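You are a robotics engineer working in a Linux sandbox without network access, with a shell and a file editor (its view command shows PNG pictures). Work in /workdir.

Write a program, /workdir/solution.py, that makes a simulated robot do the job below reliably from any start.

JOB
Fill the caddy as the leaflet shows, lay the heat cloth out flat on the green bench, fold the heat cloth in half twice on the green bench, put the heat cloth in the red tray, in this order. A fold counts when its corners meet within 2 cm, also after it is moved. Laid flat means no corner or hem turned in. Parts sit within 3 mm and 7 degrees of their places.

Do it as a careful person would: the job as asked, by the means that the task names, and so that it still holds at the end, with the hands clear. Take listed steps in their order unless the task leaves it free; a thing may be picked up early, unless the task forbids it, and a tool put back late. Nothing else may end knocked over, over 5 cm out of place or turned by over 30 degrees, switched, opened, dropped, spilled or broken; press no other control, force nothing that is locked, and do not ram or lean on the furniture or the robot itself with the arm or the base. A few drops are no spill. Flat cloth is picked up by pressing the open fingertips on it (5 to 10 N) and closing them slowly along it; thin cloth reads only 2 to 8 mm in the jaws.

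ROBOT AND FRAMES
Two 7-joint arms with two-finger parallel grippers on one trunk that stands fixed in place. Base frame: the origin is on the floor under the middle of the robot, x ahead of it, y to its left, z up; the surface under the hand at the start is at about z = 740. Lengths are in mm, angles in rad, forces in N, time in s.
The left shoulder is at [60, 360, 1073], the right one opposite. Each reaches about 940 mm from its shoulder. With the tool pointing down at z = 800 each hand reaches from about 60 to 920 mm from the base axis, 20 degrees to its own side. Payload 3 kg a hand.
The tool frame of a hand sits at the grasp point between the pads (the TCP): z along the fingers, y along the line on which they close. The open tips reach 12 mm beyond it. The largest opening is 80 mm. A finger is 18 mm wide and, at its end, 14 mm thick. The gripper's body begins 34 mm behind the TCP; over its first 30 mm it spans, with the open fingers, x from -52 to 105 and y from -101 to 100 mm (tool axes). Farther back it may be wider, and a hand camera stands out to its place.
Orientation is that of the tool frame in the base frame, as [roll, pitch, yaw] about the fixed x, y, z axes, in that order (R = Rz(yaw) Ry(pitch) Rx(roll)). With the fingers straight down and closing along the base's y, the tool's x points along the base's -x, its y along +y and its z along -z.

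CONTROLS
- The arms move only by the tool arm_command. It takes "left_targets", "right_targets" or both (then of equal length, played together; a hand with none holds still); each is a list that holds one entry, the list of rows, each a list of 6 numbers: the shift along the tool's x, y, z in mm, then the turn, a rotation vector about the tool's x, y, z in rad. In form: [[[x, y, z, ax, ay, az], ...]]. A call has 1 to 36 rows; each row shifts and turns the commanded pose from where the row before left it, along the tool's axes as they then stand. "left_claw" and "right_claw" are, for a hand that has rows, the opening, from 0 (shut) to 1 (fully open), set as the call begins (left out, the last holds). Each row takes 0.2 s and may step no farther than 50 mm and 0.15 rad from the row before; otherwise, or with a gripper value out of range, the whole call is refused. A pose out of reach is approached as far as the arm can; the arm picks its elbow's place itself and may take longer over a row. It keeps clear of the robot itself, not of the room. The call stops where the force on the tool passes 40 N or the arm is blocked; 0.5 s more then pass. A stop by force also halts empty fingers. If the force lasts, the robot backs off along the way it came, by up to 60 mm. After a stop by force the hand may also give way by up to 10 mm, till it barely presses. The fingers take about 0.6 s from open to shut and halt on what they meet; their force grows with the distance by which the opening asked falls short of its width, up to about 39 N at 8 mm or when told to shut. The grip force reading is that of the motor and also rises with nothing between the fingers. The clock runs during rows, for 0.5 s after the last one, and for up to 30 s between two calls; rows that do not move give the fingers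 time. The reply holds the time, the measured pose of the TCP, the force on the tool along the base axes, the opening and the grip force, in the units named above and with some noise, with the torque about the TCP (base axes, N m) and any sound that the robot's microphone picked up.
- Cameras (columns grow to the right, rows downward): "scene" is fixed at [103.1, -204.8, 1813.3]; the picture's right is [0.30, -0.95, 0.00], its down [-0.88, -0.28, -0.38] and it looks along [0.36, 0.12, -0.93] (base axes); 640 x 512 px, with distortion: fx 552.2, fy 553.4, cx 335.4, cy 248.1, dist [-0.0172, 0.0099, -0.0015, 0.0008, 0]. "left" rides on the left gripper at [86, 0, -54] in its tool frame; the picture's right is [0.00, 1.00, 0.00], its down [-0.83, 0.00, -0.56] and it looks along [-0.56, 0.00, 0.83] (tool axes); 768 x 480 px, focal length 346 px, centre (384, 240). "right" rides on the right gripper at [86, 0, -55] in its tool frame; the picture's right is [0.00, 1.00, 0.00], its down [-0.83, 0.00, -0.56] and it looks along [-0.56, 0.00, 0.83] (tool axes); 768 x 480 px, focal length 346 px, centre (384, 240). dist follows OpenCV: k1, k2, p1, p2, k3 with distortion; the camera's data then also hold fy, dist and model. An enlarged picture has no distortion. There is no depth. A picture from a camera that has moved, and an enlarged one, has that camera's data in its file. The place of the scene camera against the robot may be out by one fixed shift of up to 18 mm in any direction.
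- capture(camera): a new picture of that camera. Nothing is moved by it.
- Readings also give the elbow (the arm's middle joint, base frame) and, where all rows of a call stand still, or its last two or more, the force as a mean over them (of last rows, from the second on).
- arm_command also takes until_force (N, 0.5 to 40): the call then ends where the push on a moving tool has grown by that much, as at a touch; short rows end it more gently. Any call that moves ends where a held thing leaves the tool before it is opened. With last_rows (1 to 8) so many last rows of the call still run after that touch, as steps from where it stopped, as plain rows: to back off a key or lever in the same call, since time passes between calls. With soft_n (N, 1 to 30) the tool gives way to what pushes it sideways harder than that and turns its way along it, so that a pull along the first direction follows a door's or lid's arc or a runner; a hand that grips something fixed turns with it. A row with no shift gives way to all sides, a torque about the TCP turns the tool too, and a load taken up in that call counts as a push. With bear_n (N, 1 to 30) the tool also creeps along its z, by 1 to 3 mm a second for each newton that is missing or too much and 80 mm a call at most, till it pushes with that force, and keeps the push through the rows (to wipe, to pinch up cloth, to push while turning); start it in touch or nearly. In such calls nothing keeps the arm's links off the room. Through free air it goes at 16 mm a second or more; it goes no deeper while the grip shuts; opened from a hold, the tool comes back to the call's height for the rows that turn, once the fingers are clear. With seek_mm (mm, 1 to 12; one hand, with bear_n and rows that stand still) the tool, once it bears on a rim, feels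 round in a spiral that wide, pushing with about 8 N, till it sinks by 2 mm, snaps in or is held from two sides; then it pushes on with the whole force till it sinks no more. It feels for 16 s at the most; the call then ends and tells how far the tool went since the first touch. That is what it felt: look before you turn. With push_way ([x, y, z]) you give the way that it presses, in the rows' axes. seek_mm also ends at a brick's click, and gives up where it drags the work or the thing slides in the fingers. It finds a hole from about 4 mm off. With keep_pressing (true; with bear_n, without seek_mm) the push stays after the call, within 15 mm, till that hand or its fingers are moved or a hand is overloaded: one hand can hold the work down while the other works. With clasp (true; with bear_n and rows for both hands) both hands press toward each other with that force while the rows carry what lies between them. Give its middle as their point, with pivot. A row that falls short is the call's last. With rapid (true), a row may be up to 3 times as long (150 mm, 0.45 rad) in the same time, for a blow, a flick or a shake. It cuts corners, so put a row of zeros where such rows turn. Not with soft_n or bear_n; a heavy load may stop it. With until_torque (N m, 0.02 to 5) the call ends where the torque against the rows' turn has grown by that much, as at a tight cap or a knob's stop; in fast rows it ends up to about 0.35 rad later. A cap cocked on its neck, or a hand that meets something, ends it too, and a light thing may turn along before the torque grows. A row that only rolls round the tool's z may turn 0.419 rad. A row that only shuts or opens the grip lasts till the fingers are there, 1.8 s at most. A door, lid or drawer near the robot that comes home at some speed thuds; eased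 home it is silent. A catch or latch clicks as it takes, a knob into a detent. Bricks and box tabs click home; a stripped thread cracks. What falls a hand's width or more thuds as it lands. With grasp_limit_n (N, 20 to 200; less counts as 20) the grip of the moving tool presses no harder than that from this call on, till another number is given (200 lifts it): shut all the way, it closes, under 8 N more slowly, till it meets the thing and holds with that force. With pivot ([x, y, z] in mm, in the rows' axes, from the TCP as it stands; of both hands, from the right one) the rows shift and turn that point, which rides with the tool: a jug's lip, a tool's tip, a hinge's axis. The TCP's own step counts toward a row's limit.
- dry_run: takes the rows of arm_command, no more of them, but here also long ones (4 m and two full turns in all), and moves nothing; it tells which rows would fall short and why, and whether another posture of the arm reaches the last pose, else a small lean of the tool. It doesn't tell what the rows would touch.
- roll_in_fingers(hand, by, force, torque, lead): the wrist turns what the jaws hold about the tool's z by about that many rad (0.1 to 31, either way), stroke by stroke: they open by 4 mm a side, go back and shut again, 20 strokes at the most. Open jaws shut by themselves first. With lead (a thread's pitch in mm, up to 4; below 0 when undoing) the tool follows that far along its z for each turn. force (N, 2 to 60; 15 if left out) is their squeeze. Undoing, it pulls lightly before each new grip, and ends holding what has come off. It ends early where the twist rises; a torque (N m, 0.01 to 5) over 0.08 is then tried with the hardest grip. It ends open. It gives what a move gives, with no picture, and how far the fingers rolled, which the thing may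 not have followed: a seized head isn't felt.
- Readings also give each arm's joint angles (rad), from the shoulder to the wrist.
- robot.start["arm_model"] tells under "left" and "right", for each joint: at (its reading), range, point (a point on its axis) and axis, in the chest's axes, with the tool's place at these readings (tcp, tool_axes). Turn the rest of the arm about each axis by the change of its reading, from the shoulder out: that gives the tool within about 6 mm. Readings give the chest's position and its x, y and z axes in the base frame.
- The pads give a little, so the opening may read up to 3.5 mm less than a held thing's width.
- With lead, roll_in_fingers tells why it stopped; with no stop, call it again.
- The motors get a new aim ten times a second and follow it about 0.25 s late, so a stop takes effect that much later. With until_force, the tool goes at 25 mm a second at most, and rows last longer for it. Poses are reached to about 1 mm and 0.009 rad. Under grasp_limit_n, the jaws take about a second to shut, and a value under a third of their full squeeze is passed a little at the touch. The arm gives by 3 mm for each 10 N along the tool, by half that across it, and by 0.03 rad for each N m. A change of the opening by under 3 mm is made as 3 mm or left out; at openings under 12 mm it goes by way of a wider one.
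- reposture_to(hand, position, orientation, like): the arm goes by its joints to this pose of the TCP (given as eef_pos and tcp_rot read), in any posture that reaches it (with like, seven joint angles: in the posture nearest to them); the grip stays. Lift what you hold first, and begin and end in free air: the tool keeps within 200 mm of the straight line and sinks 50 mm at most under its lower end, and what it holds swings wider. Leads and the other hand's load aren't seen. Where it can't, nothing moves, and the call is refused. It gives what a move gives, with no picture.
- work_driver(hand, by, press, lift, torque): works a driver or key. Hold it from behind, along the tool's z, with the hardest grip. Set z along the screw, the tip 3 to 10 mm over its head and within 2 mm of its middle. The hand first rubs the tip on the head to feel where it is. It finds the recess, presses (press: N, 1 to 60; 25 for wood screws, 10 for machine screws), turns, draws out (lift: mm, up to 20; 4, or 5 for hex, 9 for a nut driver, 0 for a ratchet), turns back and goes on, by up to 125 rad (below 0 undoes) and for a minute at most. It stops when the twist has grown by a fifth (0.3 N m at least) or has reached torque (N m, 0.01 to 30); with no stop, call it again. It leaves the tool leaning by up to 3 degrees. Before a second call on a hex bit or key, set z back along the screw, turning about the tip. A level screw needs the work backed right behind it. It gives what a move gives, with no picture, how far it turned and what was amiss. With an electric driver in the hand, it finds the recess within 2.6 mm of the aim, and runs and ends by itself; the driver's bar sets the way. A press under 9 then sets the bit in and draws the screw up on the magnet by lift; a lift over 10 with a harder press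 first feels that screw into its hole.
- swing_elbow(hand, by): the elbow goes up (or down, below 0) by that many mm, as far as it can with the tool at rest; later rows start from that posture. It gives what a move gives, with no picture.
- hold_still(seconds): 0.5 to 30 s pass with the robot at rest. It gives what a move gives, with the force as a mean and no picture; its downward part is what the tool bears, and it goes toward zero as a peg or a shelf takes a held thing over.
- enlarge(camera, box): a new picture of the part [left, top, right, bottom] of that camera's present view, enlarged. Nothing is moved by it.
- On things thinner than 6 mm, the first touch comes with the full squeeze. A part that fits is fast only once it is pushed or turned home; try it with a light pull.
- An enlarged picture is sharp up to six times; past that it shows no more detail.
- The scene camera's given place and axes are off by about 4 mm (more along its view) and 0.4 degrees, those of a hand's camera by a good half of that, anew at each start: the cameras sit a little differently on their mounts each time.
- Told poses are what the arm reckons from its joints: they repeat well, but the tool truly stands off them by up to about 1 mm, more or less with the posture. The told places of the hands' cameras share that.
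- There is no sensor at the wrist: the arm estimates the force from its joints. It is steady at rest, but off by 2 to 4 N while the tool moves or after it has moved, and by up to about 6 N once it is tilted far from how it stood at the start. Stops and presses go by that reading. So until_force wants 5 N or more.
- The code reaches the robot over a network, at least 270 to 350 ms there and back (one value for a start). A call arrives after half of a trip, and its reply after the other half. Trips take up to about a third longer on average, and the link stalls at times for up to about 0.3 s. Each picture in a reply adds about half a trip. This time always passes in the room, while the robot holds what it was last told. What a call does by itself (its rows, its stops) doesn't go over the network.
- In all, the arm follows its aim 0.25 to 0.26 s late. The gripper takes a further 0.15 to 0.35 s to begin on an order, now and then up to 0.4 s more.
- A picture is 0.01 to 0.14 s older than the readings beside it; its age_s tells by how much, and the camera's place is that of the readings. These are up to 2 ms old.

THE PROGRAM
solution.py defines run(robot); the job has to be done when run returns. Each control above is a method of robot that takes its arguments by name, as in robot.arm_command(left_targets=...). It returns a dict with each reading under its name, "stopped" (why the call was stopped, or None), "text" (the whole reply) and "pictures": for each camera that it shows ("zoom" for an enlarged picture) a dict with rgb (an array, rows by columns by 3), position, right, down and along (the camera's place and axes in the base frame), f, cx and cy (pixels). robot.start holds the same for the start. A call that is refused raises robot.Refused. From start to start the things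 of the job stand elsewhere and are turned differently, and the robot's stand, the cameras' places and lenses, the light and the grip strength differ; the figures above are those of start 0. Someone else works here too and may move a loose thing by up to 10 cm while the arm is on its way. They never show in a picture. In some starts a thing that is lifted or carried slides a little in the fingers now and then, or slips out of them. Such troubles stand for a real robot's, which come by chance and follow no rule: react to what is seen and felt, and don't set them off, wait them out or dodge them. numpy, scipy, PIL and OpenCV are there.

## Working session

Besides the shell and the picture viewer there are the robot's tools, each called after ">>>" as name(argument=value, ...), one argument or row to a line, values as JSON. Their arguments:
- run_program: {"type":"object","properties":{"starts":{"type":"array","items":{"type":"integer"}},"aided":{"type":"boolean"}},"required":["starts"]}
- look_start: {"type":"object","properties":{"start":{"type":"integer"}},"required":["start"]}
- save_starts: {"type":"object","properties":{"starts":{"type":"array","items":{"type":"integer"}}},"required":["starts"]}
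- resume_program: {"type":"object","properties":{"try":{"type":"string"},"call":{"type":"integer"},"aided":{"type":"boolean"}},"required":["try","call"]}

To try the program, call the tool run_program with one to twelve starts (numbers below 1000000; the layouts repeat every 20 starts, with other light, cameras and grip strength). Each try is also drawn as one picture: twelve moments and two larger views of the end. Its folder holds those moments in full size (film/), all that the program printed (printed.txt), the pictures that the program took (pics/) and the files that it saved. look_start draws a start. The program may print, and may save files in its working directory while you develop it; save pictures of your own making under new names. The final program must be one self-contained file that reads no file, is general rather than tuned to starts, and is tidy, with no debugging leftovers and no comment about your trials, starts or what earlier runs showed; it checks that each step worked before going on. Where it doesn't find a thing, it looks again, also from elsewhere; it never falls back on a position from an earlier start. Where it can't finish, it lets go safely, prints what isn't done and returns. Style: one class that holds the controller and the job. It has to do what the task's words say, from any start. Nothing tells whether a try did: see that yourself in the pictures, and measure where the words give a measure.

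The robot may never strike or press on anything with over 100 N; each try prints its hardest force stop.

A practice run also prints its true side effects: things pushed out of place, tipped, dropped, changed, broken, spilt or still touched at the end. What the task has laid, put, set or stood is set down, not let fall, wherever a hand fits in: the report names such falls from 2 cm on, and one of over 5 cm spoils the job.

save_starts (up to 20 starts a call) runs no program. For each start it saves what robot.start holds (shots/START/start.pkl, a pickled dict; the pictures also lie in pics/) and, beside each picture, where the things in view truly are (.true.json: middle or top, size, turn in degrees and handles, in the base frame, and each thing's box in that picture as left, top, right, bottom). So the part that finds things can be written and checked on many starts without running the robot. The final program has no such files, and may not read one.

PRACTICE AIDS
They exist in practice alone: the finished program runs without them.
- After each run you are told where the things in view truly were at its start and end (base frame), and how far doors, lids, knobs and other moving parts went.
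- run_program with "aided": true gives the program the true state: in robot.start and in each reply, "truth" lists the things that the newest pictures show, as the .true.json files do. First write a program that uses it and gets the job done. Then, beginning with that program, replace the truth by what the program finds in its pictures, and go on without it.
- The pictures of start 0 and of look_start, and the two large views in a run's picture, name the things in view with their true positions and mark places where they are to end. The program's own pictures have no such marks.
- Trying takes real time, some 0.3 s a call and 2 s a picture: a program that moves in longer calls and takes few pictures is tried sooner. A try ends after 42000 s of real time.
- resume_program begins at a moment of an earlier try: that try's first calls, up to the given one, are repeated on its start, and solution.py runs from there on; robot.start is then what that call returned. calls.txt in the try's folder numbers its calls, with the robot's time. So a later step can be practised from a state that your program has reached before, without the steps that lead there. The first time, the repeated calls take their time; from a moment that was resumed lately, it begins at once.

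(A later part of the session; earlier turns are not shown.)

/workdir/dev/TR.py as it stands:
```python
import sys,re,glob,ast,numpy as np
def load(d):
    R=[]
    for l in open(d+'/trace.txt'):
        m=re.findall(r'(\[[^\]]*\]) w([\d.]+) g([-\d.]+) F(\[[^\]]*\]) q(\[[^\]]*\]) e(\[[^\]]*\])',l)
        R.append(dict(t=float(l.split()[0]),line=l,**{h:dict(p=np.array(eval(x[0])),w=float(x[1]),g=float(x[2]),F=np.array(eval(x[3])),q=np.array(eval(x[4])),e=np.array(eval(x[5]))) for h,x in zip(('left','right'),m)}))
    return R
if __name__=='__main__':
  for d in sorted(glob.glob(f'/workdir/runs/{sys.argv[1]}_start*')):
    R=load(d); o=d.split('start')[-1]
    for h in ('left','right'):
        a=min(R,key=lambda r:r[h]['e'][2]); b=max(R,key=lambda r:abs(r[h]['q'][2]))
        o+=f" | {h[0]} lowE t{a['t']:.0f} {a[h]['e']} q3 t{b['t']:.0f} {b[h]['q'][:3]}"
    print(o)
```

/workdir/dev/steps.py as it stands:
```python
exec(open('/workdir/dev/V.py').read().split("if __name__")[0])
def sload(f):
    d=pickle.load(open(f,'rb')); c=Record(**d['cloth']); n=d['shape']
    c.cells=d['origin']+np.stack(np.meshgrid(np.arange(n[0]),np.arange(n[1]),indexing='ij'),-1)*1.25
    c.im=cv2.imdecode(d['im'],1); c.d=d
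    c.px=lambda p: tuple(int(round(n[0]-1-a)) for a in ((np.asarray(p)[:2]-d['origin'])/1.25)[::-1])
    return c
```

>>> run_program(
  starts=[401,402,403,404,405,406,407,408,409,410,412,413],
  aided=true,
)

```text
start 401: the program ran to its end; ended at 1420 s after 631 calls; force stops 1, the hardest at 49 N; side effects: kit tray was pushed out of place; picture: runs/160_start401/film.png
truly, at the start (base frame, mm): wooden caddy middle [622.0, 442.0, 757.0], turned 170.0 degrees; green stringer tube middle [615.0, 309.0, 797.0], turned -89.0 degrees; red stringer tube middle [674.0, 297.0, 797.0], turned -68.0 degrees; blue stringer tube middle [591.0, 164.0, 797.0], turned -65.0 degrees; black stringer tube middle [718.0, 58.0, 797.0], turned -79.0 degrees; short candle middle [504.0, 272.0, 779.0], turned -123.0 degrees; short candle middle [383.0, 342.0, 779.0], turned -121.0 degrees; candle block middle [603.0, 235.0, 765.0], turned 101.0 degrees; glue bottle middle [425.0, 175.0, 784.0], turned -49.0 degrees; heat cloth middle [546.0, -106.0, 760.0], its own corners [[539.0, -5.0, 741.0], [491.0, -136.0, 753.0], [505.0, -260.0, 762.0], [667.0, -60.0, 741.0]], 37% lying open; green bench top [670.0, -57.0, 740.0], turned 90.0 degrees; kit tray top [540.0, -435.0, 744.0], turned -90.0 degrees; red tray middle [540.0, -435.0, 755.0], turned -90.0 degrees; leaflet middle [867.0, 215.0, 873.0], turned -89.0 degrees
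truly, at the end (base frame, mm): wooden caddy middle [622.0, 442.0, 757.0], turned 170.0 degrees; green stringer tube middle [615.0, 309.0, 797.0], turned -89.0 degrees; red stringer tube middle [674.0, 297.0, 797.0], turned -68.0 degrees; blue stringer tube middle [591.0, 164.0, 797.0], turned -65.0 degrees; black stringer tube middle [718.0, 58.0, 797.0], turned -79.0 degrees; short candle middle [504.0, 272.0, 779.0], turned -123.0 degrees; short candle middle [383.0, 342.0, 779.0], turned -121.0 degrees; candle block middle [603.0, 235.0, 765.0], turned 101.0 degrees; glue bottle middle [425.0, 175.0, 784.0], turned -49.0 degrees; heat cloth middle [610.0, -102.0, 744.0], its own corners [[579.0, 7.0, 744.0], [579.0, -17.0, 743.0], [570.0, 1.0, 741.0], [576.0, -2.0, 763.0]], 26% lying open; green bench top [670.0, -57.0, 740.0], turned 90.0 degrees; kit tray top [540.0, -520.0, 744.0], turned -90.0 degrees; red tray middle [540.0, -520.0, 755.0], turned -90.0 degrees; leaflet middle [867.0, 215.0, 873.0], turned -89.0 degrees

start 402: the program ran to its end; ended at 1319 s after 524 calls; force stops 0; side effects: kit tray was pushed out of place; picture: runs/160_start402/film.png
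truly, at the start (base frame, mm): wooden caddy middle [596.0, 367.0, 757.0], turned 86.0 degrees; green stringer tube middle [702.0, 461.0, 797.0], turned -86.0 degrees; red stringer tube middle [698.0, 403.0, 797.0], turned -86.0 degrees; blue stringer tube middle [702.0, 346.0, 797.0], turned -56.0 degrees; black stringer tube middle [728.0, 124.0, 797.0], turned -104.0 degrees; short candle middle [531.0, 549.0, 779.0], turned -94.0 degrees; short candle middle [591.0, 499.0, 779.0], turned -55.0 degrees; candle block middle [506.0, 127.0, 765.0], turned -53.0 degrees; glue bottle middle [572.0, 576.0, 784.0], turned -99.0 degrees; heat cloth middle [589.0, 22.0, 760.0], its own corners [[553.0, 127.0, 747.0], [508.0, 3.0, 746.0], [546.0, -110.0, 741.0], [729.0, 63.0, 741.0]], 34% lying open; green bench top [720.0, 43.0, 740.0], turned 90.0 degrees; kit tray top [590.0, -335.0, 744.0], turned -90.0 degrees; red tray middle [590.0, -335.0, 755.0], turned -90.0 degrees; leaflet middle [875.0, 409.0, 873.0], turned -97.0 degrees
truly, at the end (base frame, mm): wooden caddy middle [596.0, 367.0, 757.0], turned 86.0 degrees; green stringer tube middle [702.0, 461.0, 797.0], turned -86.0 degrees; red stringer tube middle [698.0, 403.0, 797.0], turned -86.0 degrees; blue stringer tube middle [702.0, 346.0, 797.0], turned -56.0 degrees; black stringer tube middle [728.0, 124.0, 797.0], turned -104.0 degrees; short candle middle [531.0, 549.0, 779.0], turned -94.0 degrees; short candle middle [591.0, 499.0, 779.0], turned -55.0 degrees; candle block middle [506.0, 127.0, 765.0], turned -53.0 degrees; glue bottle middle [572.0, 576.0, 784.0], turned -99.0 degrees; heat cloth middle [650.0, -136.0, 746.0], its own corners [[779.0, -323.0, 762.0], [498.0, -185.0, 749.0],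 [668.0, 99.0, 748.0], [534.0, -139.0, 742.0]], 51% lying open; green bench top [720.0, 43.0, 740.0], turned 90.0 degrees; kit tray top [590.0, -420.0, 744.0], turned -90.0 degrees; red tray middle [590.0, -420.0, 755.0], turned -90.0 degrees; leaflet middle [875.0, 409.0, 873.0], turned -97.0 degrees

start 403: the program ran to its end; ended at 1451 s after 586 calls; force stops 0; side effects: kit tray was pushed out of place; picture: runs/160_start403/film.png
truly, at the start (base frame, mm): wooden caddy middle [455.0, 296.0, 757.0], turned -107.0 degrees; green stringer tube middle [437.0, 440.0, 797.0], turned -109.0 degrees; red stringer tube middle [579.0, 364.0, 797.0], turned -104.0 degrees; blue stringer tube middle [564.0, 216.0, 797.0], turned -107.0 degrees; black stringer tube middle [669.0, 171.0, 797.0], turned -62.0 degrees; short candle middle [345.0, 414.0, 779.0], turned -54.0 degrees; short candle middle [426.0, 501.0, 779.0], turned -60.0 degrees; candle block middle [261.0, 315.0, 765.0], turned -32.0 degrees; glue bottle middle [310.0, 159.0, 784.0], turned 168.0 degrees; heat cloth middle [496.0, 13.0, 762.0], its own corners [[455.0, 98.0, 749.0], [431.0, -33.0, 743.0], [518.0, -133.0, 741.0], [519.0, 81.0, 741.0]], 29% lying open; green bench top [570.0, 43.0, 740.0], turned 90.0 degrees; kit tray top [440.0, -335.0, 744.0], turned -90.0 degrees; leaflet middle [713.0, 423.0, 873.0], turned -91.0 degrees; red tray middle [440.0, -335.0, 755.0], turned -90.0 degrees
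truly, at the end (base frame, mm): wooden caddy middle [455.0, 296.0, 757.0], turned -107.0 degrees; green stringer tube middle [437.0, 440.0, 797.0], turned -109.0 degrees; red stringer tube middle [579.0, 364.0, 797.0], turned -104.0 degrees; blue stringer tube middle [564.0, 216.0, 797.0], turned -107.0 degrees; black stringer tube middle [669.0, 171.0, 797.0], turned -62.0 degrees; short candle middle [345.0, 414.0, 779.0], turned -54.0 degrees; short candle middle [426.0, 501.0, 779.0], turned -60.0 degrees; candle block middle [261.0, 315.0, 765.0], turned -32.0 degrees; glue bottle middle [310.0, 159.0, 784.0], turned 168.0 degrees; heat cloth middle [601.0, -89.0, 744.0], its own corners [[699.0, -28.0, 742.0], [700.0, -31.0, 741.0], [694.0, -32.0, 758.0], [687.0, -19.0, 750.0]], 26% lying open; green bench top [570.0, 43.0, 740.0], turned 90.0 degrees; kit tray top [441.0, -421.0, 744.0], turned -90.0 degrees; red tray middle [441.0, -421.0, 755.0], turned -90.0 degrees

start 404: the program ran to its end; ended at 1279 s after 579 calls; force stops 1, the hardest at 62 N; side effects: kit tray was pushed out of place; picture: runs/160_start404/film.png
truly, at the start (base frame, mm): wooden caddy middle [451.0, 182.0, 757.0], turned 85.0 degrees; green stringer tube middle [710.0, 236.0, 797.0], turned -69.0 degrees; red stringer tube middle [616.0, 190.0, 797.0], turned -118.0 degrees; blue stringer tube middle [639.0, 237.0, 797.0], turned -107.0 degrees; black stringer tube middle [556.0, 89.0, 797.0], turned -58.0 degrees; short candle middle [382.0, 335.0, 779.0], turned -106.0 degrees; short candle middle [522.0, 311.0, 779.0], turned -74.0 degrees; candle block middle [358.0, 236.0, 765.0], turned 84.0 degrees; glue bottle middle [470.0, 465.0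, 784.0], turned 47.0 degrees; heat cloth middle [550.0, -50.0, 760.0], its own corners [[518.0, 44.0, 748.0], [477.0, -81.0, 742.0], [569.0, -206.0, 741.0], [650.0, 25.0, 741.0]], 32% lying open; green bench top [670.0, -57.0, 740.0], turned 90.0 degrees; kit tray top [540.0, -435.0, 744.0], turned -90.0 degrees; leaflet middle [847.0, 226.0, 873.0], turned -92.0 degrees; red tray middle [540.0, -435.0, 755.0], turned -90.0 degrees
truly, at the end (base frame, mm): wooden caddy middle [451.0, 182.0, 757.0], turned 85.0 degrees; green stringer tube middle [710.0, 236.0, 797.0], turned -69.0 degrees; red stringer tube middle [616.0, 190.0, 797.0], turned -118.0 degrees; blue stringer tube middle [639.0, 237.0, 797.0], turned -107.0 degrees; black stringer tube middle [556.0, 89.0, 797.0], turned -58.0 degrees; short candle middle [382.0, 335.0, 779.0], turned -106.0 degrees; short candle middle [522.0, 311.0, 779.0], turned -74.0 degrees; candle block middle [358.0, 236.0, 765.0], turned 84.0 degrees; glue bottle middle [470.0, 465.0, 784.0], turned 47.0 degrees; heat cloth middle [551.0, -193.0, 743.0], its own corners [[412.0, -370.0, 751.0], [373.0, -53.0, 741.0], [656.0, -40.0, 741.0], [708.0, -287.0, 741.0]], 87% lying open; green bench top [670.0, -57.0, 740.0], turned 90.0 degrees; kit tray top [541.0, -521.0, 744.0], turned -90.0 degrees; red tray middle [541.0, -521.0, 755.0], turned -90.0 degrees

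start 405: the program ran to its end; ended at 1266 s after 542 calls; force stops 1, the hardest at 56 N; side effects: kit tray was pushed out of place; picture: runs/160_start405/film.png
truly, at the start (base frame, mm): wooden caddy middle [531.0, 165.0, 757.0], turned 81.0 degrees; green stringer tube middle [609.0, 420.0, 797.0], turned -71.0 degrees; red stringer tube middle [620.0, 305.0, 797.0], turned -116.0 degrees; blue stringer tube middle [691.0, 158.0, 797.0], turned -70.0 degrees; black stringer tube middle [665.0, 112.0, 797.0], turned -74.0 degrees; short candle middle [464.0, 464.0, 779.0], turned -91.0 degrees; short candle middle [431.0, 255.0, 779.0], turned -122.0 degrees; candle block middle [650.0, 478.0, 765.0], turned 20.0 degrees; glue bottle middle [556.0, 418.0, 784.0], turned -143.0 degrees; heat cloth middle [563.0, -28.0, 759.0], its own corners [[559.0, 71.0, 750.0], [470.0, -29.0, 741.0], [527.0, -171.0, 741.0], [660.0, -26.0, 741.0]], 38% lying open; green bench top [670.0, -7.0, 740.0], turned 90.0 degrees; kit tray top [540.0, -385.0, 744.0], turned -90.0 degrees; red tray middle [540.0, -385.0, 755.0], turned -90.0 degrees; leaflet middle [833.0, 195.0, 873.0], turned -88.0 degrees
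truly, at the end (base frame, mm): wooden caddy middle [531.0, 165.0, 757.0], turned 81.0 degrees; green stringer tube middle [609.0, 420.0, 797.0], turned -71.0 degrees; red stringer tube middle [620.0, 305.0, 797.0], turned -116.0 degrees; blue stringer tube middle [691.0, 158.0, 797.0], turned -70.0 degrees; black stringer tube middle [665.0, 112.0, 797.0], turned -74.0 degrees; short candle middle [464.0, 464.0, 779.0], turned -91.0 degrees; short candle middle [431.0, 255.0, 779.0], turned -122.0 degrees; candle block middle [650.0, 478.0, 765.0], turned 20.0 degrees; glue bottle middle [556.0, 418.0, 784.0], turned -143.0 degrees; heat cloth middle [492.0, -115.0, 743.0], its own corners [[349.0, -18.0, 769.0], [604.0, 55.0, 752.0], [660.0, -261.0, 742.0], [346.0, -280.0, 745.0]], 85% lying open; green bench top [670.0, -7.0, 740.0], turned 90.0 degrees; kit tray top [540.0, -472.0, 744.0], turned -90.0 degrees; red tray middle [540.0, -472.0, 755.0], turned -90.0 degrees

start 406: the program ran to its end; ended at 1339 s after 605 calls; force stops 1, the hardest at 49 N; side effects: kit tray was pushed out of place; picture: runs/160_start406/film.png
truly, at the start (base frame, mm): wooden caddy middle [446.0, 227.0, 757.0], turned -84.0 degrees; green stringer tube middle [590.0, 392.0, 797.0], turned -123.0 degrees; red stringer tube middle [572.0, 202.0, 797.0], turned -84.0 degrees; blue stringer tube middle [609.0, 295.0, 797.0], turned -84.0 degrees; black stringer tube middle [630.0, 222.0, 797.0], turned -128.0 degrees; short candle middle [398.0, 441.0, 779.0], turned -66.0 degrees; short candle middle [311.0, 361.0, 779.0], turned -79.0 degrees; candle block middle [589.0, 520.0, 765.0], turned -144.0 degrees; glue bottle middle [323.0, 151.0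, 784.0], turned 113.0 degrees; heat cloth middle [581.0, -35.0, 758.0], its own corners [[565.0, 28.0, 741.0], [535.0, -104.0, 752.0], [598.0, -187.0, 741.0], [690.0, 72.0, 741.0]], 37% lying open; green bench top [620.0, -7.0, 740.0], turned 90.0 degrees; kit tray top [490.0, -385.0, 744.0], turned -90.0 degrees; leaflet middle [806.0, 272.0, 873.0], turned -97.0 degrees; red tray middle [490.0, -385.0, 755.0], turned -90.0 degrees
truly, at the end (base frame, mm): wooden caddy middle [446.0, 227.0, 757.0], turned -84.0 degrees; green stringer tube middle [590.0, 392.0, 797.0], turned -123.0 degrees; red stringer tube middle [572.0, 202.0, 797.0], turned -84.0 degrees; blue stringer tube middle [609.0, 295.0, 797.0], turned -84.0 degrees; black stringer tube middle [630.0, 222.0, 797.0], turned -128.0 degrees; short candle middle [398.0, 441.0, 779.0], turned -66.0 degrees; short candle middle [311.0, 361.0, 779.0], turned -79.0 degrees; candle block middle [589.0, 520.0, 765.0], turned -144.0 degrees; glue bottle middle [323.0, 151.0, 784.0], turned 113.0 degrees; heat cloth middle [480.0, -125.0, 746.0], its own corners [[432.0, -349.0, 741.0], [548.0, -102.0, 751.0], [378.0, 31.0, 759.0], [641.0, -121.0, 747.0]], 49% lying open; green bench top [620.0, -7.0, 740.0], turned 90.0 degrees; kit tray top [489.0, -470.0, 744.0], turned -90.0 degrees; red tray middle [489.0, -470.0, 755.0], turned -90.0 degrees

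start 407: the program ran to its end; ended at 1271 s after 485 calls; force stops 0; side effects: kit tray was pushed out of place; picture: runs/160_start407/film.png
truly, at the start (base frame, mm): wooden caddy middle [425.0, 160.0, 757.0], turned -64.0 degrees; green stringer tube middle [485.0, 374.0, 797.0], turned -62.0 degrees; red stringer tube middle [593.0, 285.0, 797.0], turned -114.0 degrees; blue stringer tube middle [574.0, 229.0, 797.0], turned -60.0 degrees; black stringer tube middle [553.0, 113.0, 797.0], turned -92.0 degrees; short candle middle [424.0, 359.0, 779.0], turned -79.0 degrees; short candle middle [279.0, 314.0, 779.0], turned -125.0 degrees; candle block middle [618.0, 75.0, 765.0], turned 82.0 degrees; glue bottle middle [507.0, 304.0, 784.0], turned 15.0 degrees; heat cloth middle [498.0, -114.0, 763.0], its own corners [[503.0, -33.0, 741.0], [423.0, -134.0, 741.0], [492.0, -257.0, 741.0], [569.0, -38.0, 741.0]], 26% lying open; green bench top [570.0, -57.0, 740.0], turned 90.0 degrees; leaflet middle [774.0, 292.0, 873.0], turned -85.0 degrees
truly, at the end (base frame, mm): wooden caddy middle [425.0, 160.0, 757.0], turned -64.0 degrees; green stringer tube middle [485.0, 374.0, 797.0], turned -62.0 degrees; red stringer tube middle [593.0, 285.0, 797.0], turned -114.0 degrees; blue stringer tube middle [574.0, 229.0, 797.0], turned -60.0 degrees; black stringer tube middle [553.0, 113.0, 797.0], turned -92.0 degrees; short candle middle [424.0, 359.0, 779.0], turned -79.0 degrees; short candle middle [279.0, 314.0, 779.0], turned -125.0 degrees; candle block middle [618.0, 75.0, 765.0], turned 82.0 degrees; glue bottle middle [507.0, 304.0, 784.0], turned 15.0 degrees; heat cloth middle [595.0, -192.0, 745.0], its own corners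 [[698.0, -168.0, 741.0], [696.0, -141.0, 751.0], [688.0, -125.0, 753.0], [689.0, -141.0, 752.0]], 26% lying open; green bench top [570.0, -57.0, 740.0], turned 90.0 degrees; kit tray top [440.0, -524.0, 744.0], turned -90.0 degrees; red tray middle [440.0, -524.0, 755.0], turned -90.0 degrees

start 408: the program ran to its end; ended at 1271 s after 513 calls; force stops 0; side effects: kit tray was pushed out of place; picture: runs/160_start408/film.png
truly, at the start (base frame, mm): wooden caddy middle [492.0, 326.0, 757.0], turned -89.0 degrees; green stringer tube middle [668.0, 486.0, 797.0], turned -87.0 degrees; red stringer tube middle [721.0, 427.0, 797.0], turned -87.0 degrees; blue stringer tube middle [665.0, 398.0, 797.0], turned -61.0 degrees; black stringer tube middle [650.0, 316.0, 797.0], turned -108.0 degrees; short candle middle [441.0, 580.0, 779.0], turned -115.0 degrees; short candle middle [352.0, 464.0, 779.0], turned -64.0 degrees; candle block middle [693.0, 231.0, 765.0], turned -144.0 degrees; glue bottle middle [551.0, 538.0, 784.0], turned -169.0 degrees; heat cloth middle [561.0, 25.0, 758.0], its own corners [[534.0, 115.0, 741.0], [492.0, -28.0, 741.0], [585.0, -119.0, 741.0], [669.0, 106.0, 741.0]], 33% lying open; green bench top [670.0, 93.0, 740.0], turned 90.0 degrees; kit tray top [540.0, -285.0, 744.0], turned -90.0 degrees; red tray middle [540.0, -285.0, 755.0], turned -90.0 degrees
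truly, at the end (base frame, mm): wooden caddy middle [492.0, 326.0, 757.0], turned -89.0 degrees; green stringer tube middle [668.0, 486.0, 797.0], turned -87.0 degrees; red stringer tube middle [721.0, 427.0, 797.0], turned -87.0 degrees; blue stringer tube middle [665.0, 398.0, 797.0], turned -61.0 degrees; black stringer tube middle [650.0, 316.0, 797.0], turned -108.0 degrees; short candle middle [441.0, 580.0, 779.0], turned -115.0 degrees; short candle middle [352.0, 464.0, 779.0], turned -64.0 degrees; candle block middle [693.0, 231.0, 765.0], turned -144.0 degrees; glue bottle middle [551.0, 538.0, 784.0], turned -169.0 degrees; heat cloth middle [565.0, -37.0, 742.0], its own corners [[411.0, 141.0, 749.0], [720.0, 89.0, 742.0], [723.0, -208.0, 741.0], [401.0, -179.0, 752.0]], 99% lying open; green bench top [670.0, 93.0, 740.0], turned 90.0 degrees; kit tray top [540.0, -376.0, 744.0], turned -90.0 degrees; red tray middle [540.0, -376.0, 755.0], turned -90.0 degrees; leaflet middle [862.0, 405.0, 873.0], turned -86.0 degrees

start 409: the program ran to its end; ended at 1289 s after 504 calls; force stops 1, the hardest at 61 N; side effects: kit tray was pushed out of place; picture: runs/160_start409/film.png
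truly, at the start (base frame, mm): wooden caddy middle [580.0, 441.0, 757.0], turned 126.0 degrees; green stringer tube middle [741.0, 432.0, 797.0], turned -65.0 degrees; red stringer tube middle [730.0, 391.0, 797.0], turned -91.0 degrees; blue stringer tube middle [643.0, 191.0, 797.0], turned -107.0 degrees; black stringer tube middle [755.0, 119.0, 797.0], turned -72.0 degrees; short candle middle [448.0, 495.0, 779.0], turned -93.0 degrees; short candle middle [440.0, 378.0, 779.0], turned -80.0 degrees; candle block middle [577.0, 227.0, 765.0], turned -7.0 degrees; glue bottle middle [508.0, 84.0, 784.0], turned -35.0 degrees; heat cloth middle [610.0, 59.0, 759.0], its own corners [[569.0, 108.0, 741.0], [542.0, 26.0, 744.0], [646.0, -66.0, 741.0], [699.0, 174.0, 741.0]], 32% lying open; green bench top [720.0, 43.0, 740.0], turned 90.0 degrees; kit tray top [590.0, -335.0, 744.0], turned -90.0 degrees; leaflet middle [911.0, 369.0, 873.0], turned -88.0 degrees
truly, at the end (base frame, mm): wooden caddy middle [580.0, 441.0, 757.0], turned 126.0 degrees; green stringer tube middle [741.0, 432.0, 797.0], turned -65.0 degrees; red stringer tube middle [730.0, 391.0, 797.0], turned -91.0 degrees; blue stringer tube middle [722.0, 183.0, 751.0], turned -97.0 degrees; black stringer tube middle [755.0, 119.0, 797.0], turned -72.0 degrees; short candle middle [440.0, 378.0, 779.0], turned -80.0 degrees; candle block middle [577.0, 227.0, 765.0], turned -7.0 degrees; glue bottle middle [447.0, 67.0, 754.0], turned -94.0 degrees; heat cloth middle [575.0, -114.0, 741.0], its own corners [[728.0, 59.0, 741.0], [410.0, 27.0, 760.0], [423.0, -293.0, 741.0], [739.0, -261.0, 741.0]], 97% lying open; green bench top [720.0, 43.0, 740.0], turned 90.0 degrees; kit tray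 top [591.0, -426.0, 744.0], turned -90.0 degrees; red tray middle [591.0, -426.0, 755.0], turned -90.0 degrees

start 410: the program ran to its end; ended at 1303 s after 522 calls; force stops 0; side effects: kit tray was pushed out of place; picture: runs/160_start410/film.png
truly, at the start (base frame, mm): wooden caddy middle [469.0, 394.0, 757.0], turned 88.0 degrees; green stringer tube middle [564.0, 405.0, 797.0], turned -91.0 degrees; red stringer tube middle [566.0, 348.0, 797.0], turned -87.0 degrees; blue stringer tube middle [515.0, 185.0, 797.0], turned -56.0 degrees; black stringer tube middle [507.0, 238.0, 797.0], turned -64.0 degrees; short candle middle [290.0, 386.0, 779.0], turned -112.0 degrees; short candle middle [366.0, 433.0, 779.0], turned -116.0 degrees; candle block middle [412.0, 204.0, 765.0], turned -146.0 degrees; glue bottle middle [269.0, 276.0, 784.0], turned 101.0 degrees; heat cloth middle [508.0, -64.0, 759.0], its own corners [[496.0, -2.0, 741.0], [446.0, -122.0, 747.0], [509.0, -206.0, 741.0], [565.0, 8.0, 741.0]], 30% lying open; green bench top [570.0, -7.0, 740.0], turned 90.0 degrees; kit tray top [440.0, -385.0, 744.0], turned -90.0 degrees; leaflet middle [708.0, 362.0, 873.0], turned -87.0 degrees; red tray middle [440.0, -385.0, 755.0], turned -90.0 degrees
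truly, at the end (base frame, mm): wooden caddy middle [469.0, 394.0, 757.0], turned 88.0 degrees; green stringer tube middle [564.0, 405.0, 797.0], turned -91.0 degrees; red stringer tube middle [566.0, 348.0, 797.0], turned -87.0 degrees; blue stringer tube middle [515.0, 185.0, 797.0], turned -56.0 degrees; black stringer tube middle [507.0, 238.0, 797.0], turned -64.0 degrees; short candle middle [290.0, 386.0, 779.0], turned -112.0 degrees; short candle middle [366.0, 433.0, 779.0], turned -116.0 degrees; candle block middle [412.0, 204.0, 765.0], turned -146.0 degrees; glue bottle middle [269.0, 276.0, 784.0], turned 101.0 degrees; heat cloth middle [557.0, -141.0, 750.0], its own corners [[390.0, -106.0, 741.0], [572.0, -141.0, 741.0], [686.0, -42.0, 743.0], [671.0, -28.0, 741.0]], 45% lying open; green bench top [570.0, -7.0, 740.0], turned 90.0 degrees; kit tray top [440.0, -474.0, 744.0], turned -90.0 degrees; red tray middle [440.0, -474.0, 755.0], turned -90.0 degrees

start 412: the program ran to its end; ended at 1321 s after 542 calls; force stops 2, the hardest at 56 N; side effects: kit tray was pushed out of place; picture: runs/160_start412/film.png
truly, at the start (base frame, mm): wooden caddy middle [473.0, 296.0, 757.0], turned -10.0 degrees; green stringer tube middle [582.0, 468.0, 797.0], turned -111.0 degrees; red stringer tube middle [610.0, 372.0, 797.0], turned -72.0 degrees; blue stringer tube middle [611.0, 309.0, 797.0], turned -105.0 degrees; black stringer tube middle [621.0, 246.0, 797.0], turned -100.0 degrees; short candle middle [458.0, 558.0, 779.0], turned -105.0 degrees; short candle middle [402.0, 422.0, 779.0], turned -64.0 degrees; candle block middle [449.0, 185.0, 765.0], turned 178.0 degrees; glue bottle middle [509.0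, 158.0, 784.0], turned -104.0 degrees; heat cloth middle [556.0, -5.0, 760.0], its own corners [[575.0, 80.0, 741.0], [473.0, -22.0, 741.0], [504.0, -140.0, 741.0], [664.0, 49.0, 769.0]], 31% lying open; green bench top [620.0, 43.0, 740.0], turned 90.0 degrees; kit tray top [490.0, -335.0, 744.0], turned -90.0 degrees; leaflet middle [751.0, 257.0, 873.0], turned -91.0 degrees; red tray middle [490.0, -335.0, 755.0], turned -90.0 degrees
truly, at the end (base frame, mm): wooden caddy middle [473.0, 296.0, 757.0], turned -10.0 degrees; green stringer tube middle [582.0, 468.0, 797.0], turned -111.0 degrees; red stringer tube middle [610.0, 372.0, 797.0], turned -72.0 degrees; blue stringer tube middle [611.0, 309.0, 797.0], turned -105.0 degrees; black stringer tube middle [621.0, 246.0, 797.0], turned -100.0 degrees; short candle middle [458.0, 558.0, 779.0], turned -105.0 degrees; short candle middle [402.0, 422.0, 779.0], turned -64.0 degrees; candle block middle [449.0, 185.0, 765.0], turned 178.0 degrees; glue bottle middle [509.0, 158.0, 784.0], turned -104.0 degrees; heat cloth middle [501.0, -159.0, 747.0], its own corners [[314.0, -31.0, 744.0], [602.0, -48.0, 741.0], [619.0, -289.0, 741.0], [451.0, -139.0, 741.0]], 62% lying open; green bench top [620.0, 43.0, 740.0], turned 90.0 degrees; kit tray top [490.0, -420.0, 744.0], turned -90.0 degrees; red tray middle [490.0, -420.0, 755.0], turned -90.0 degrees

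start 413: the program ran to its end; ended at 1258 s after 510 calls; force stops 0; side effects: kit tray was pushed out of place; picture: runs/160_start413/film.png
truly, at the start (base frame, mm): wooden caddy middle [434.0, 157.0, 757.0], turned -64.0 degrees; green stringer tube middle [513.0, 323.0, 797.0], turned -61.0 degrees; red stringer tube middle [577.0, 330.0, 797.0], turned -77.0 degrees; blue stringer tube middle [555.0, 253.0, 797.0], turned -76.0 degrees; black stringer tube middle [595.0, 168.0, 797.0], turned -117.0 degrees; short candle middle [292.0, 378.0, 779.0], turned -63.0 degrees; short candle middle [433.0, 373.0, 779.0], turned -110.0 degrees; candle block middle [311.0, 76.0, 765.0], turned -175.0 degrees; glue bottle middle [300.0, 159.0, 784.0], turned -57.0 degrees; heat cloth middle [472.0, -73.0, 758.0], its own corners [[408.0, 42.0, 742.0], [391.0, -92.0, 744.0], [482.0, -220.0, 741.0], [561.0, 18.0, 741.0]], 36% lying open; green bench top [570.0, -57.0, 740.0], turned 90.0 degrees; leaflet middle [757.0, 215.0, 873.0], turned -94.0 degrees; red tray middle [440.0, -435.0, 755.0], turned -90.0 degrees
truly, at the end (base frame, mm): wooden caddy middle [434.0, 157.0, 757.0], turned -64.0 degrees; green stringer tube middle [513.0, 323.0, 797.0], turned -61.0 degrees; red stringer tube middle [577.0, 330.0, 797.0], turned -77.0 degrees; blue stringer tube middle [555.0, 253.0, 797.0], turned -76.0 degrees; black stringer tube middle [595.0, 168.0, 797.0], turned -117.0 degrees; short candle middle [292.0, 378.0, 779.0], turned -63.0 degrees; short candle middle [433.0, 373.0, 779.0], turned -110.0 degrees; candle block middle [311.0, 76.0, 765.0], turned -175.0 degrees; glue bottle middle [300.0, 159.0, 784.0], turned -57.0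 degrees; heat cloth middle [469.0, -150.0, 742.0], its own corners [[395.0, -371.0, 750.0], [277.0, -79.0, 762.0], [533.0, 70.0, 742.0], [684.0, -224.0, 755.0]], 98% lying open; green bench top [570.0, -57.0, 740.0], turned 90.0 degrees; kit tray top [440.0, -520.0, 744.0], turned -90.0 degrees; leaflet middle [757.0, 215.0, 873.0], turned -94.0 degrees; red tray middle [440.0, -520.0, 755.0], turned -90.0 degrees
```

```bash
cd /workdir; dev/S2.sh 160 | cut -c1-600; python dev/TR.py 160; cat dev/G.py
```

```text
401 |125: .4 hch hhc .8 hcc H+6 !slip Q+13 hcc |690: .5 hcc .4 hch .7 .7 hhc r hcc r H+37 !slip Q+24 r Q+25 UNF dev time limit
402 |126: .3 hch .8 hcc .8 r .8 r .8 r .8 r .8 r .8 r .8 r .8 r .8 r .8 !stop r .8 hhc !stop !stop !stop !stop .4 hhc .4 hch !slip hch .5 .5 hhh UNF dev time limit
403 |129: .3 hch hcc r H+8 !slip Q+22 hhh !stop |706: !stop .6 hhc .8 hcc H+29 hcc |1092: hcc H+19 !slip Q+20 r Q+20
404 |122: .3 hcc hcc r r H+10 !stop !slip !stop !stop !stop !stop !stop !stop !stop !stop !stop !stop !stop !stop !stop !stop hh |714: .5 hhc hhc hch .4 .4 hhc .8 hhc .9 r UNF dev time limit
405 |127: .4 hch hcc r H+4 !slip Q+8 hcc |667: .3 hch .4 hcc hcc .9 hhc .9 r .9 r .9 r .9 .9 r UNF dev time limit
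406 |124: .4 .4 hch hcc r H+7 !slip Q+6 hcc !stop !stop !stop !stop !stop |666: hcc hcc H+6 !slip Q+18 hhc hch |1208: .4 hcc UNF dev time limit
407 |130: hcc .3 hhc .4 hcc hch hch r r hcc r H+16 !stop !slip Q+38 r Q+46 UNF dev time limit
408 |124: .4 hcc hcc H+6 !slip !slip Q+5 hcc !stop !stop |637: .3 hcc hhc hcc hch r !stop r r hch !slip UNF dev time limit
409 |126: .3 hhc .4 hcc .7 hcc r .5 H-56 .5 hcc !stop !stop |634: hch .5 hcc !slip hcc r r r hcc r r UNF dev time limit
410 |130: .3 hch .9 hcc hcc r H+6 !slip Q+13 hcc |762: .6 hcc r r H+23 !slip Q+26 hch !stop !stop !stop !stop !stop !stop |1283: !stop UNF dev time limit
412 |125: .3 hcc .4 hhc .7 hcc r hcc !56N hcc r !stop r !stop !stop r r r r r H+13 !slip Q+19 r Q+19 hcc !stop !stop !stop !stop !stop |1306: UNF dev time limit
413 |128: .4 hcc H+12 hcc |425: hcc H+6 !slip Q+24 r Q+22 hcc |862: .6 hcc hcc hcc hcc UNF dev time limit
401 | l lowE t686 [ 374  275 1103] q3 t677 [-0.5  0.6  1.9] | r lowE t584 [ 322 -213 1200] q3 t587 [ 0.8  0.7 -0.8]
402 | l lowE t764 [ 327  178 1122] q3 t78 [-0.3 -0.4  0.9] | r lowE t714 [ 352 -233 1146] q3 t890 [-0.1  0.4  0.5]
403 | l lowE t701 [ 386  373 1050] q3 t672 [ 2.9 -1.  -2.1] | r lowE t1362 [ 345 -267 1203] q3 t1379 [-0.7 -0.1  1.2]
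404 | l lowE t374 [ 331  194 1149] q3 t190 [ 0.3 -0.5  0.8] | r lowE t1198 [-226 -239 1176] q3 t584 [ 2.8 -0.8 -2.1]
405 | l lowE t169 [ 355  236 1136] q3 t1145 [-2.2  0.9  2.5] | r lowE t447 [ 324 -195 1171] q3 t1124 [-0.4 -0.1  1.1]
406 | l lowE t1154 [ 386  349 1080] q3 t1193 [-0.5  1.   2. ] | r lowE t541 [ 280 -153 1198] q3 t547 [ 1.1  0.8 -1.1]
407 | l lowE t1242 [ 302  148 1127] q3 t737 [-0.9 -0.3  1.1] | r lowE t1165 [ 365 -414 1175] q3 t1185 [-1.1  0.8  1. ]
408 | l lowE t869 [ 312  192 1195] q3 t190 [-0.1 -0.4  0.8] | r lowE t633 [ 325 -180 1135] q3 t521 [ 0.9  0.8 -0.7]
409 | l lowE t269 [ 305  160 1153] q3 t79 [-0.3 -0.4  0.9] | r lowE t545 [ 317 -185 1172] q3 t278 [ 1.1 -0.1 -0.8]
410 | l lowE t1266 [ 381  368 1015] q3 t1247 [ 2.9 -1.7 -1.7] | r lowE t627 [ 365 -386 1188] q3 t807 [-1.7 -0.6  2.6]
412 | l lowE t660 [ 339  248 1201] q3 t238 [-0.3  0.   1. ] | r lowE t600 [-117 -597 1211] q3 t706 [ 2.5 -0.8 -2.3]
413 | l lowE t808 [ 344  208 1125] q3 t930 [-1.2  0.4  2.1] | r lowE t673 [ 360 -429 1181] q3 t910 [ 2.8 -0.4 -2.7]
# G.py W C run:start:a-b ... -> cropped montage of steps
import sys; exec(open('/workdir/dev/steps.py').read())
W,C=int(sys.argv[1]),int(sys.argv[2]); ims=[]
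for a in sys.argv[3:]:
    r,s,n=a.split(':'); d=sorted(glob.glob(f'/workdir/runs/{r}_start{s}'))[-1]
    ns=[k for p in n.split(',') for k in (range(int(p.split('-')[0]),int(p.split('-')[1])+1) if '-' in p else [int(p)])]
    for k in ns:
        f=f'{d}/steps/{k:02d}.png'
        if not os.path.exists(f): ims.append(np.zeros((W,W,3))); continue
        im=cv2.imread(f)[...,::-1]; c=sload(f[:-3]+'pkl'); m=(c.outline.min(0)+c.outline.max(0))/2; x,y=c.px(m); h=int(os.environ.get('H',170))
        top=im[:26,:].copy(); im=np.pad(im,((200,200),(200,200),(0,0)))[y+200-h:y+200+h,x+200-h:x+200+h].copy()
        msk=(top.min(-1)>245)[:,:2*h]; im[:26][:,:msk.shape[1]][msk]=255
        cv2.putText(im,s,(4,2*h-6),0,0.7,(255,255,0),2); ims.append(im)
sheet(ims,C,W)
```

```bash
cd /workdir && H=200 python dev/G.py 200 10 160:401:1-15 160:403:1-15 160:405:1-10 160:406:1-15 160:410:1-15 160:413:1-10
```

```text
(no output)
```

View /workdir/v/m.png

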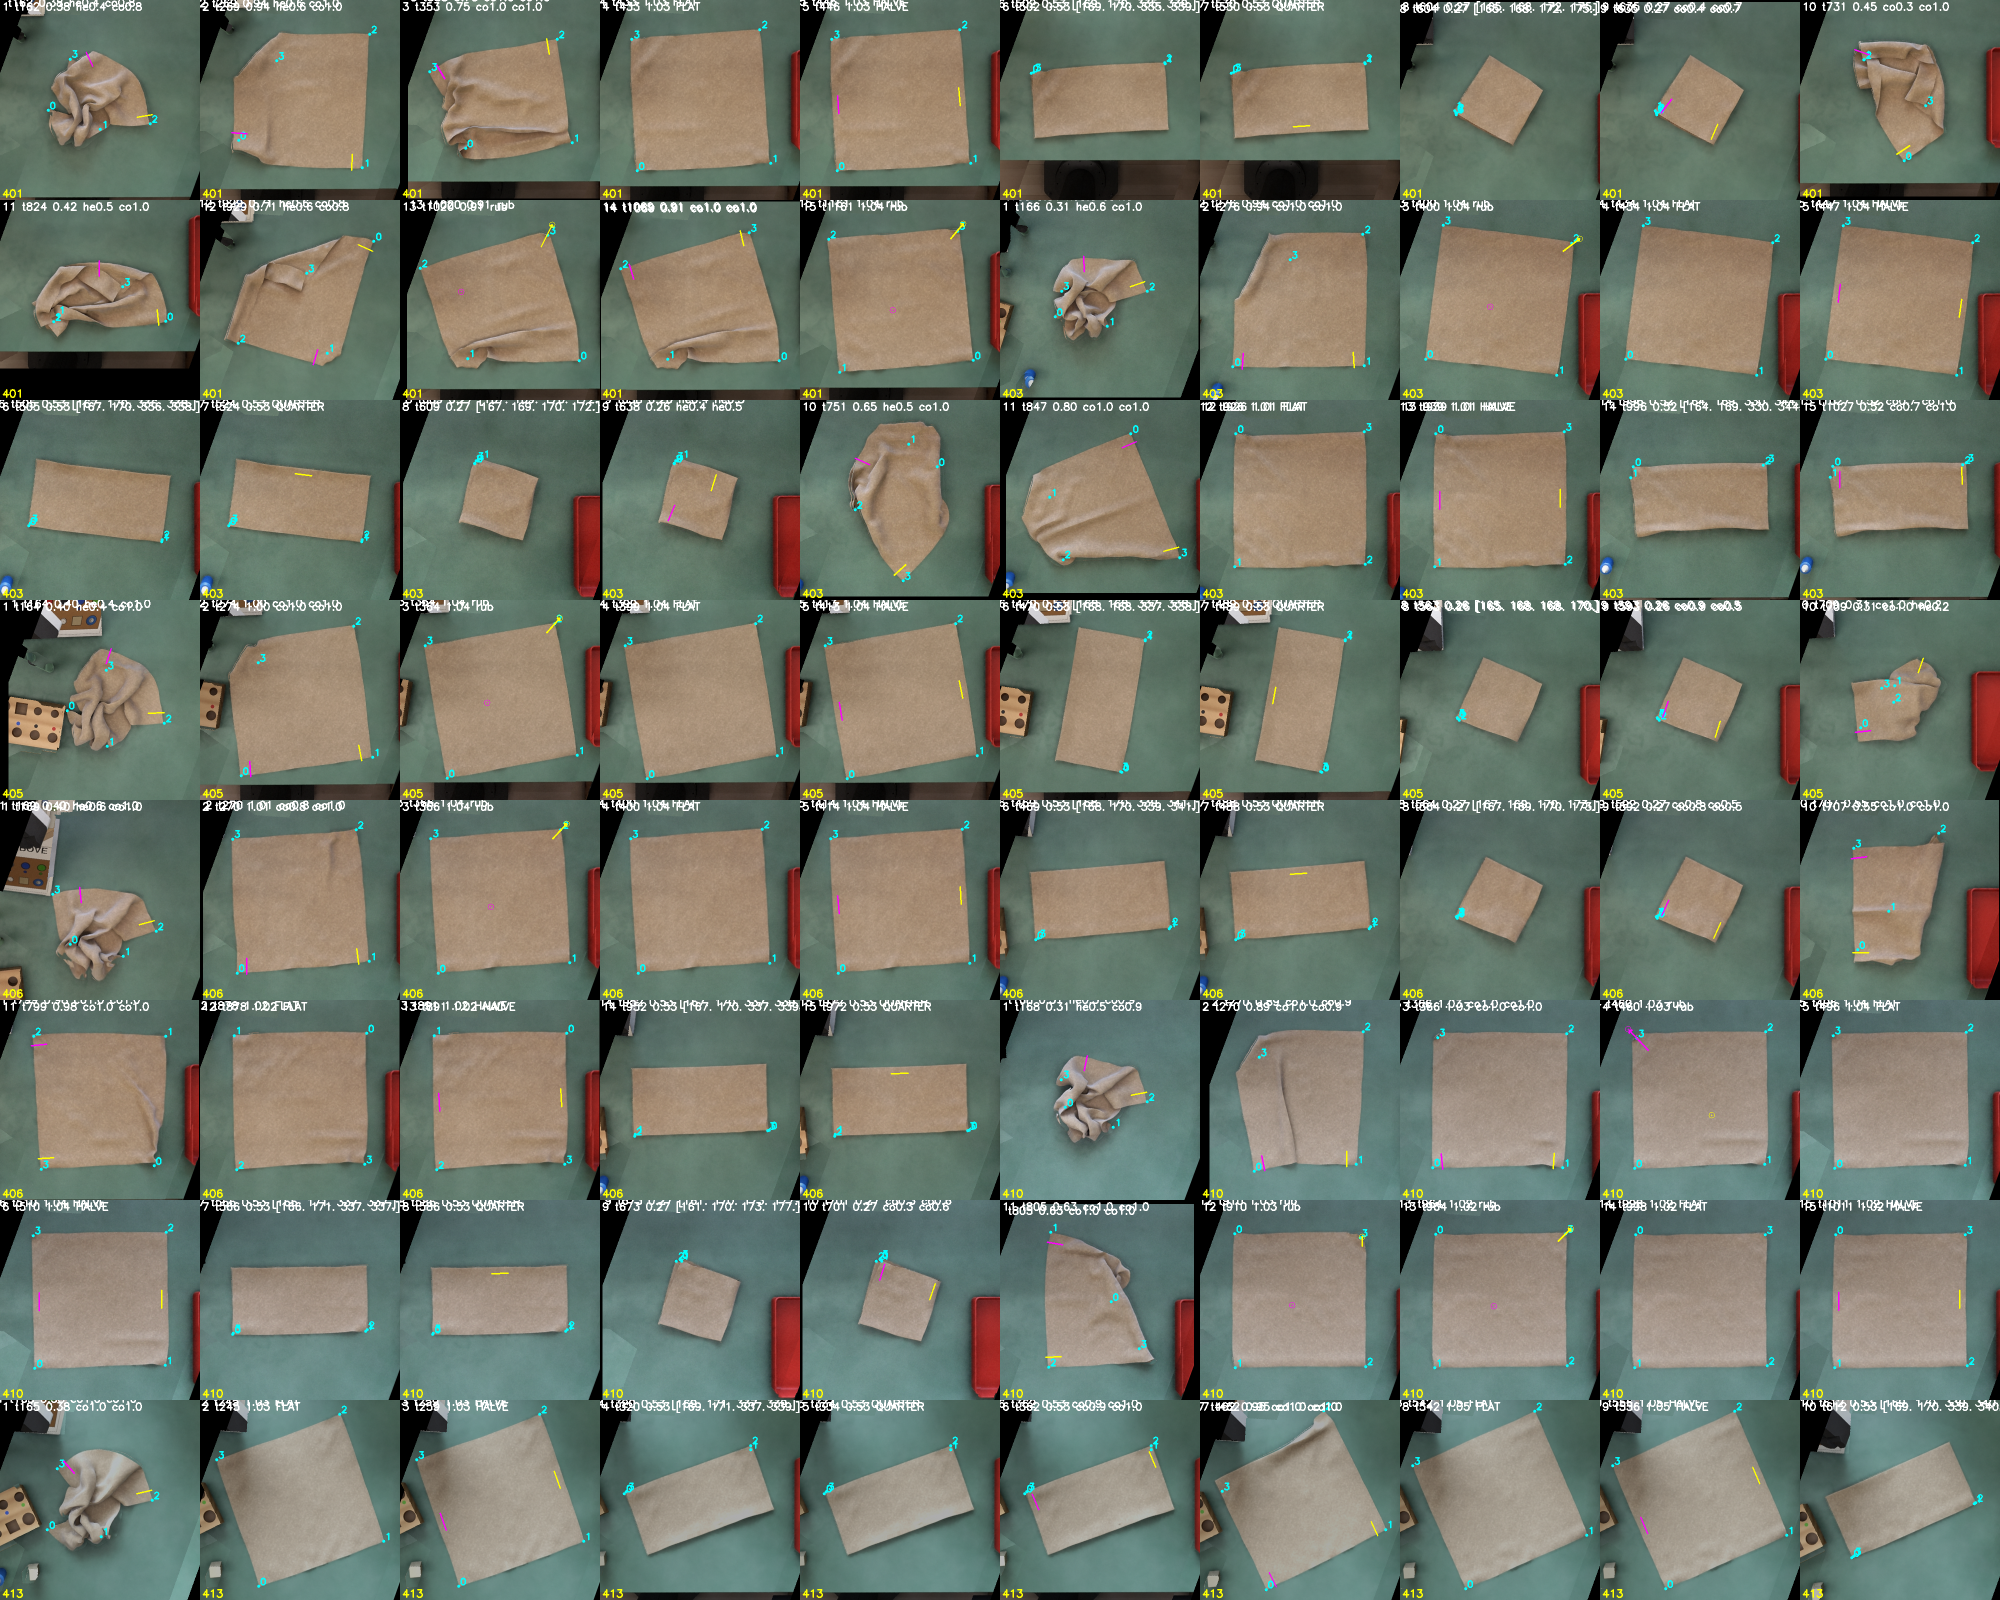

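```bash
cd /workdir && for s in 402 403 404 406 408 410 412; do echo == $s; grep "move (\[" runs/160_start$s/log.txt | grep -v "left the tool" | sed 's/out of reach, approached as far as the arm can/OOR/g; s/; the commanded pose is now the measured one//; s/  */ /g' | cut -c1-330 | awk 'NR<=3'; done; grep -h -A1 "swing" runs/160_start405/log.txt | head -40 | cut -c1-80 | paste - - - 
```

```text
== 402
[807] move (['right hand OOR: row 6 (row 6: the arm would meet the other arm; short by 3.0 mm and 0.0 rad)'], [('right', ([ 417., -220., 762., 37., -0., 0.]), ([ 413., -245., 753., 37., 0., 0.]))])
[881] move (['left hand OOR: row 12 (row 12: the arm would meet the other arm; short by 3.0 mm and 0.017 rad)'], [('left', ([ 418., -183., 952., -53., -0., 1.]), ([ 560., 19., 1120., -90., 0., 0.])), ('right', ([ 702., -229., 957., 83., 12., 1.]), ([ 560., -259., 1120., 90., 0., 0.]))])
[886] move (['left hand OOR: row 2 (row 2: the arm would meet the other arm; short by 21.0 mm and 0.0 rad)'], [('left', ([ 417., -183., 979., -53., 0., 1.]), ([ 400., 330., 1080., -40., 0., 0.]))])
== 403
[672] move (['left hand OOR: row 7 (row 7: the arm would meet the other arm; short by 11.0 mm and 0.0 rad)'], [('left', ([579., -29., 824., -90., -8., -0.]), ([644., -27., 766., -90., -8., 0.])), ('right', ([ 588., -153., 818., 90., -8., -0.]), ([ 644., -153., 766., 90., -8., 0.]))])
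[713] move (['left hand OOR: row 5 (row 5: joint 1 at its end (1 is at the shoulder); short by 44.0 mm and 0.0 rad)'], [('left', ([ 666., -27., 1077., -90., -8., 0.]), ([ 666., -28., 1120., -90., -8., -0.]))])
== 404
[580] move (['right hand OOR: row 1 (row 1: joint 1, 6 at its end (1 is at the shoulder); short by 11.0 mm and 0.0 rad)'], [('right', ([262., -67., 783., 90., -23., 0.]), ([ 643., -279., 778., 20., -23., -0.]))])
[587] move (['right hand OOR: row 8 (row 8: joint 1, 6 at its end (1 is at the shoulder); short by 8.0 mm and 0.0 rad)'], [('right', ([495., -68., 769., 90., -23., -0.]), ([ 643., -279., 778., 20., -23., -0.]))])
[589] move (['right hand OOR: row 1 (row 1: joint 1, 6 at its end (1 is at the shoulder); short by 6.0 mm and 0.017 rad)'], [('right', ([497., -68., 769., 90., -23., -0.]), ([ 643., -279., 778., 20., -23., -0.]))])
== 406
[635] move (['left hand OOR: row 8 (row 8: the arm would meet the other arm; short by 16.0 mm and 0.0 rad)'], [('left', ([475., -87., 802., -85., -8., 0.]), ([436., -88., 766., -85., -8., 0.])), ('right', ([ 476., -226., 792., 95., -8., 0.]), ([ 448., -227., 766., 95., -8., 0.]))])
[639] move (['left hand OOR: row 1 (row 1: the arm would meet the other arm; short by 8.0 mm and 0.0 rad)'], [('left', ([461., -87., 790., -85., -8., 0.]), ([436., -88., 766., -85., -8., 0.])), ('right', ([ 462., -227., 779., 95., -8., -0.]), ([ 448., -227., 766., 95., -8., 0.]))])
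[641] move (['left hand OOR: row 1 (row 1: the arm would meet the other arm; short by 17.0 mm and 0.0 rad)'], [('left', ([448., -88., 777., -85., -8., 0.]), ([436., -88., 766., -85., -8., 0.])), ('right', ([ 448., -228., 767., 95., -8., 0.]), ([ 448., -227., 766., 95., -8., 0.]))])
== 408
[604] move (['the right forearm leant on something, up to 32 N'], [('right', ([ 548., -100., 1120., 89., -13., -0.]), ([ 550., -113., 1120., 90., -12., 0.])), ('left', ([ 543., 19., 1119., -91., -13., 0.]), ([ 550., 33., 1120., -90., -12., 0.]))])
[611] move ([], [('left', ([ 538., 132., 1121., -89., -12., 0.]), ([ 530., 107., 1119., -91., -14., 0.]))])
[1123] move (['right hand OOR: row 4 (row 4: the arm would meet the other arm; short by 3.0 mm and 0.0 rad)'], [('right', ([ 373., -184., 763., 33., 0., 0.]), ([ 371., -208., 753., 33., 0., 0.]))])
== 410
[1248] move (['left hand OOR: row 1 (row 1: joint 1, 2 at its end (1 is at the shoulder); short by 8.0 mm and 0.0 rad)'], [('left', ([643., -56., 767., -90., -8., 0.]), ([654., -58., 758., -90., -8., 0.])), ('right', ([ 649., -182., 763., 90., -8., -0.]), ([ 654., -182., 758., 90., -8., 0.]))])
[1252] move (['left hand OOR: row 1 (row 1: joint 1, 2 at its end (1 is at the shoulder); short by 7.0 mm and 0.0 rad)'], [('left', ([644., -56., 766., -90., -8., 0.]), ([654., -58., 758., -90., -8., 0.])), ('right', ([ 649., -182., 762., 90., -8., -0.]), ([ 654., -182., 758., 90., -8., 0.]))])
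[1256] move (['left hand OOR: row 1 (row 1: joint 1, 2 at its end (1 is at the shoulder); short by 6.0 mm and 0.0 rad)'], [('left', ([644., -56., 766., -90., -8., 0.]), ([654., -58., 758., -90., -8., 0.])), ('right', ([ 650., -181., 763., 90., -8., -0.]), ([ 654., -182., 758., 90., -8., 0.]))])
== 412
[491] move (['stopped in row 1 (left hand): the force on the tool passed its limit at 56 N (the readings are from after the stop)'], [('left', ([315., 26., 754., -86., 0., 2.]), ([315., 25., 757., -86., 0., 2.])), ('right', ([ 328., -251., 755., 82., 8., -2.]), ([ 328., -251., 759., 82., 8., -2.]))])
[721] move (['left hand OOR: row 4 (row 4: the arm would meet the other arm; short by 12.0 mm and 0.0 rad)'], [('right', ([ 594., -246., 924., 180., 0., 0.]), ([ 402., -396., 1081., 20., 0., -0.])), ('left', ([ 364., -244., 912., -180., 0., -0.]), ([ 401., 330., 1080., -40., -0., 0.]))])
[733] move (['left hand OOR: row 2 (row 2: the arm would meet the other arm; short by 3.0 mm and 0.0 rad)'], [('left', ([ 364., -243., 981., -180., 0., -0.]), ([ 625., 14., 1129., 70., 46., 0.]))])
[79] swing left [31.1, 301.0, 1393.0]	[81] swung [35.9, 306.8, 1394.0]	--
[331] swing right [83.0, -429.0, 1390.8]	[332] swung [81.0, -409.1, 1395.0]	--
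[546] swing right [282.9, -219.1, 1266.0]	[548] swung [293.0, -296.9, 1293.9]	--
[592] swing left [319.0, 275.9, 1254.1]	[593] swung [318.9, 276.0, 1253.2]	--
[692] swing left [274.9, 301.0, 1312.0]	[696] swung [268.9, 294.1, 1315.0]	--
[707] swing left [278.9, 271.0, 1299.0]	[709] swung [224.1, 213.1, 1313.9]	--
[1124] swing left [328.1, 318.1, 1255.0]	[1125] swung [319.1, 308.0, 1264.7]	
```

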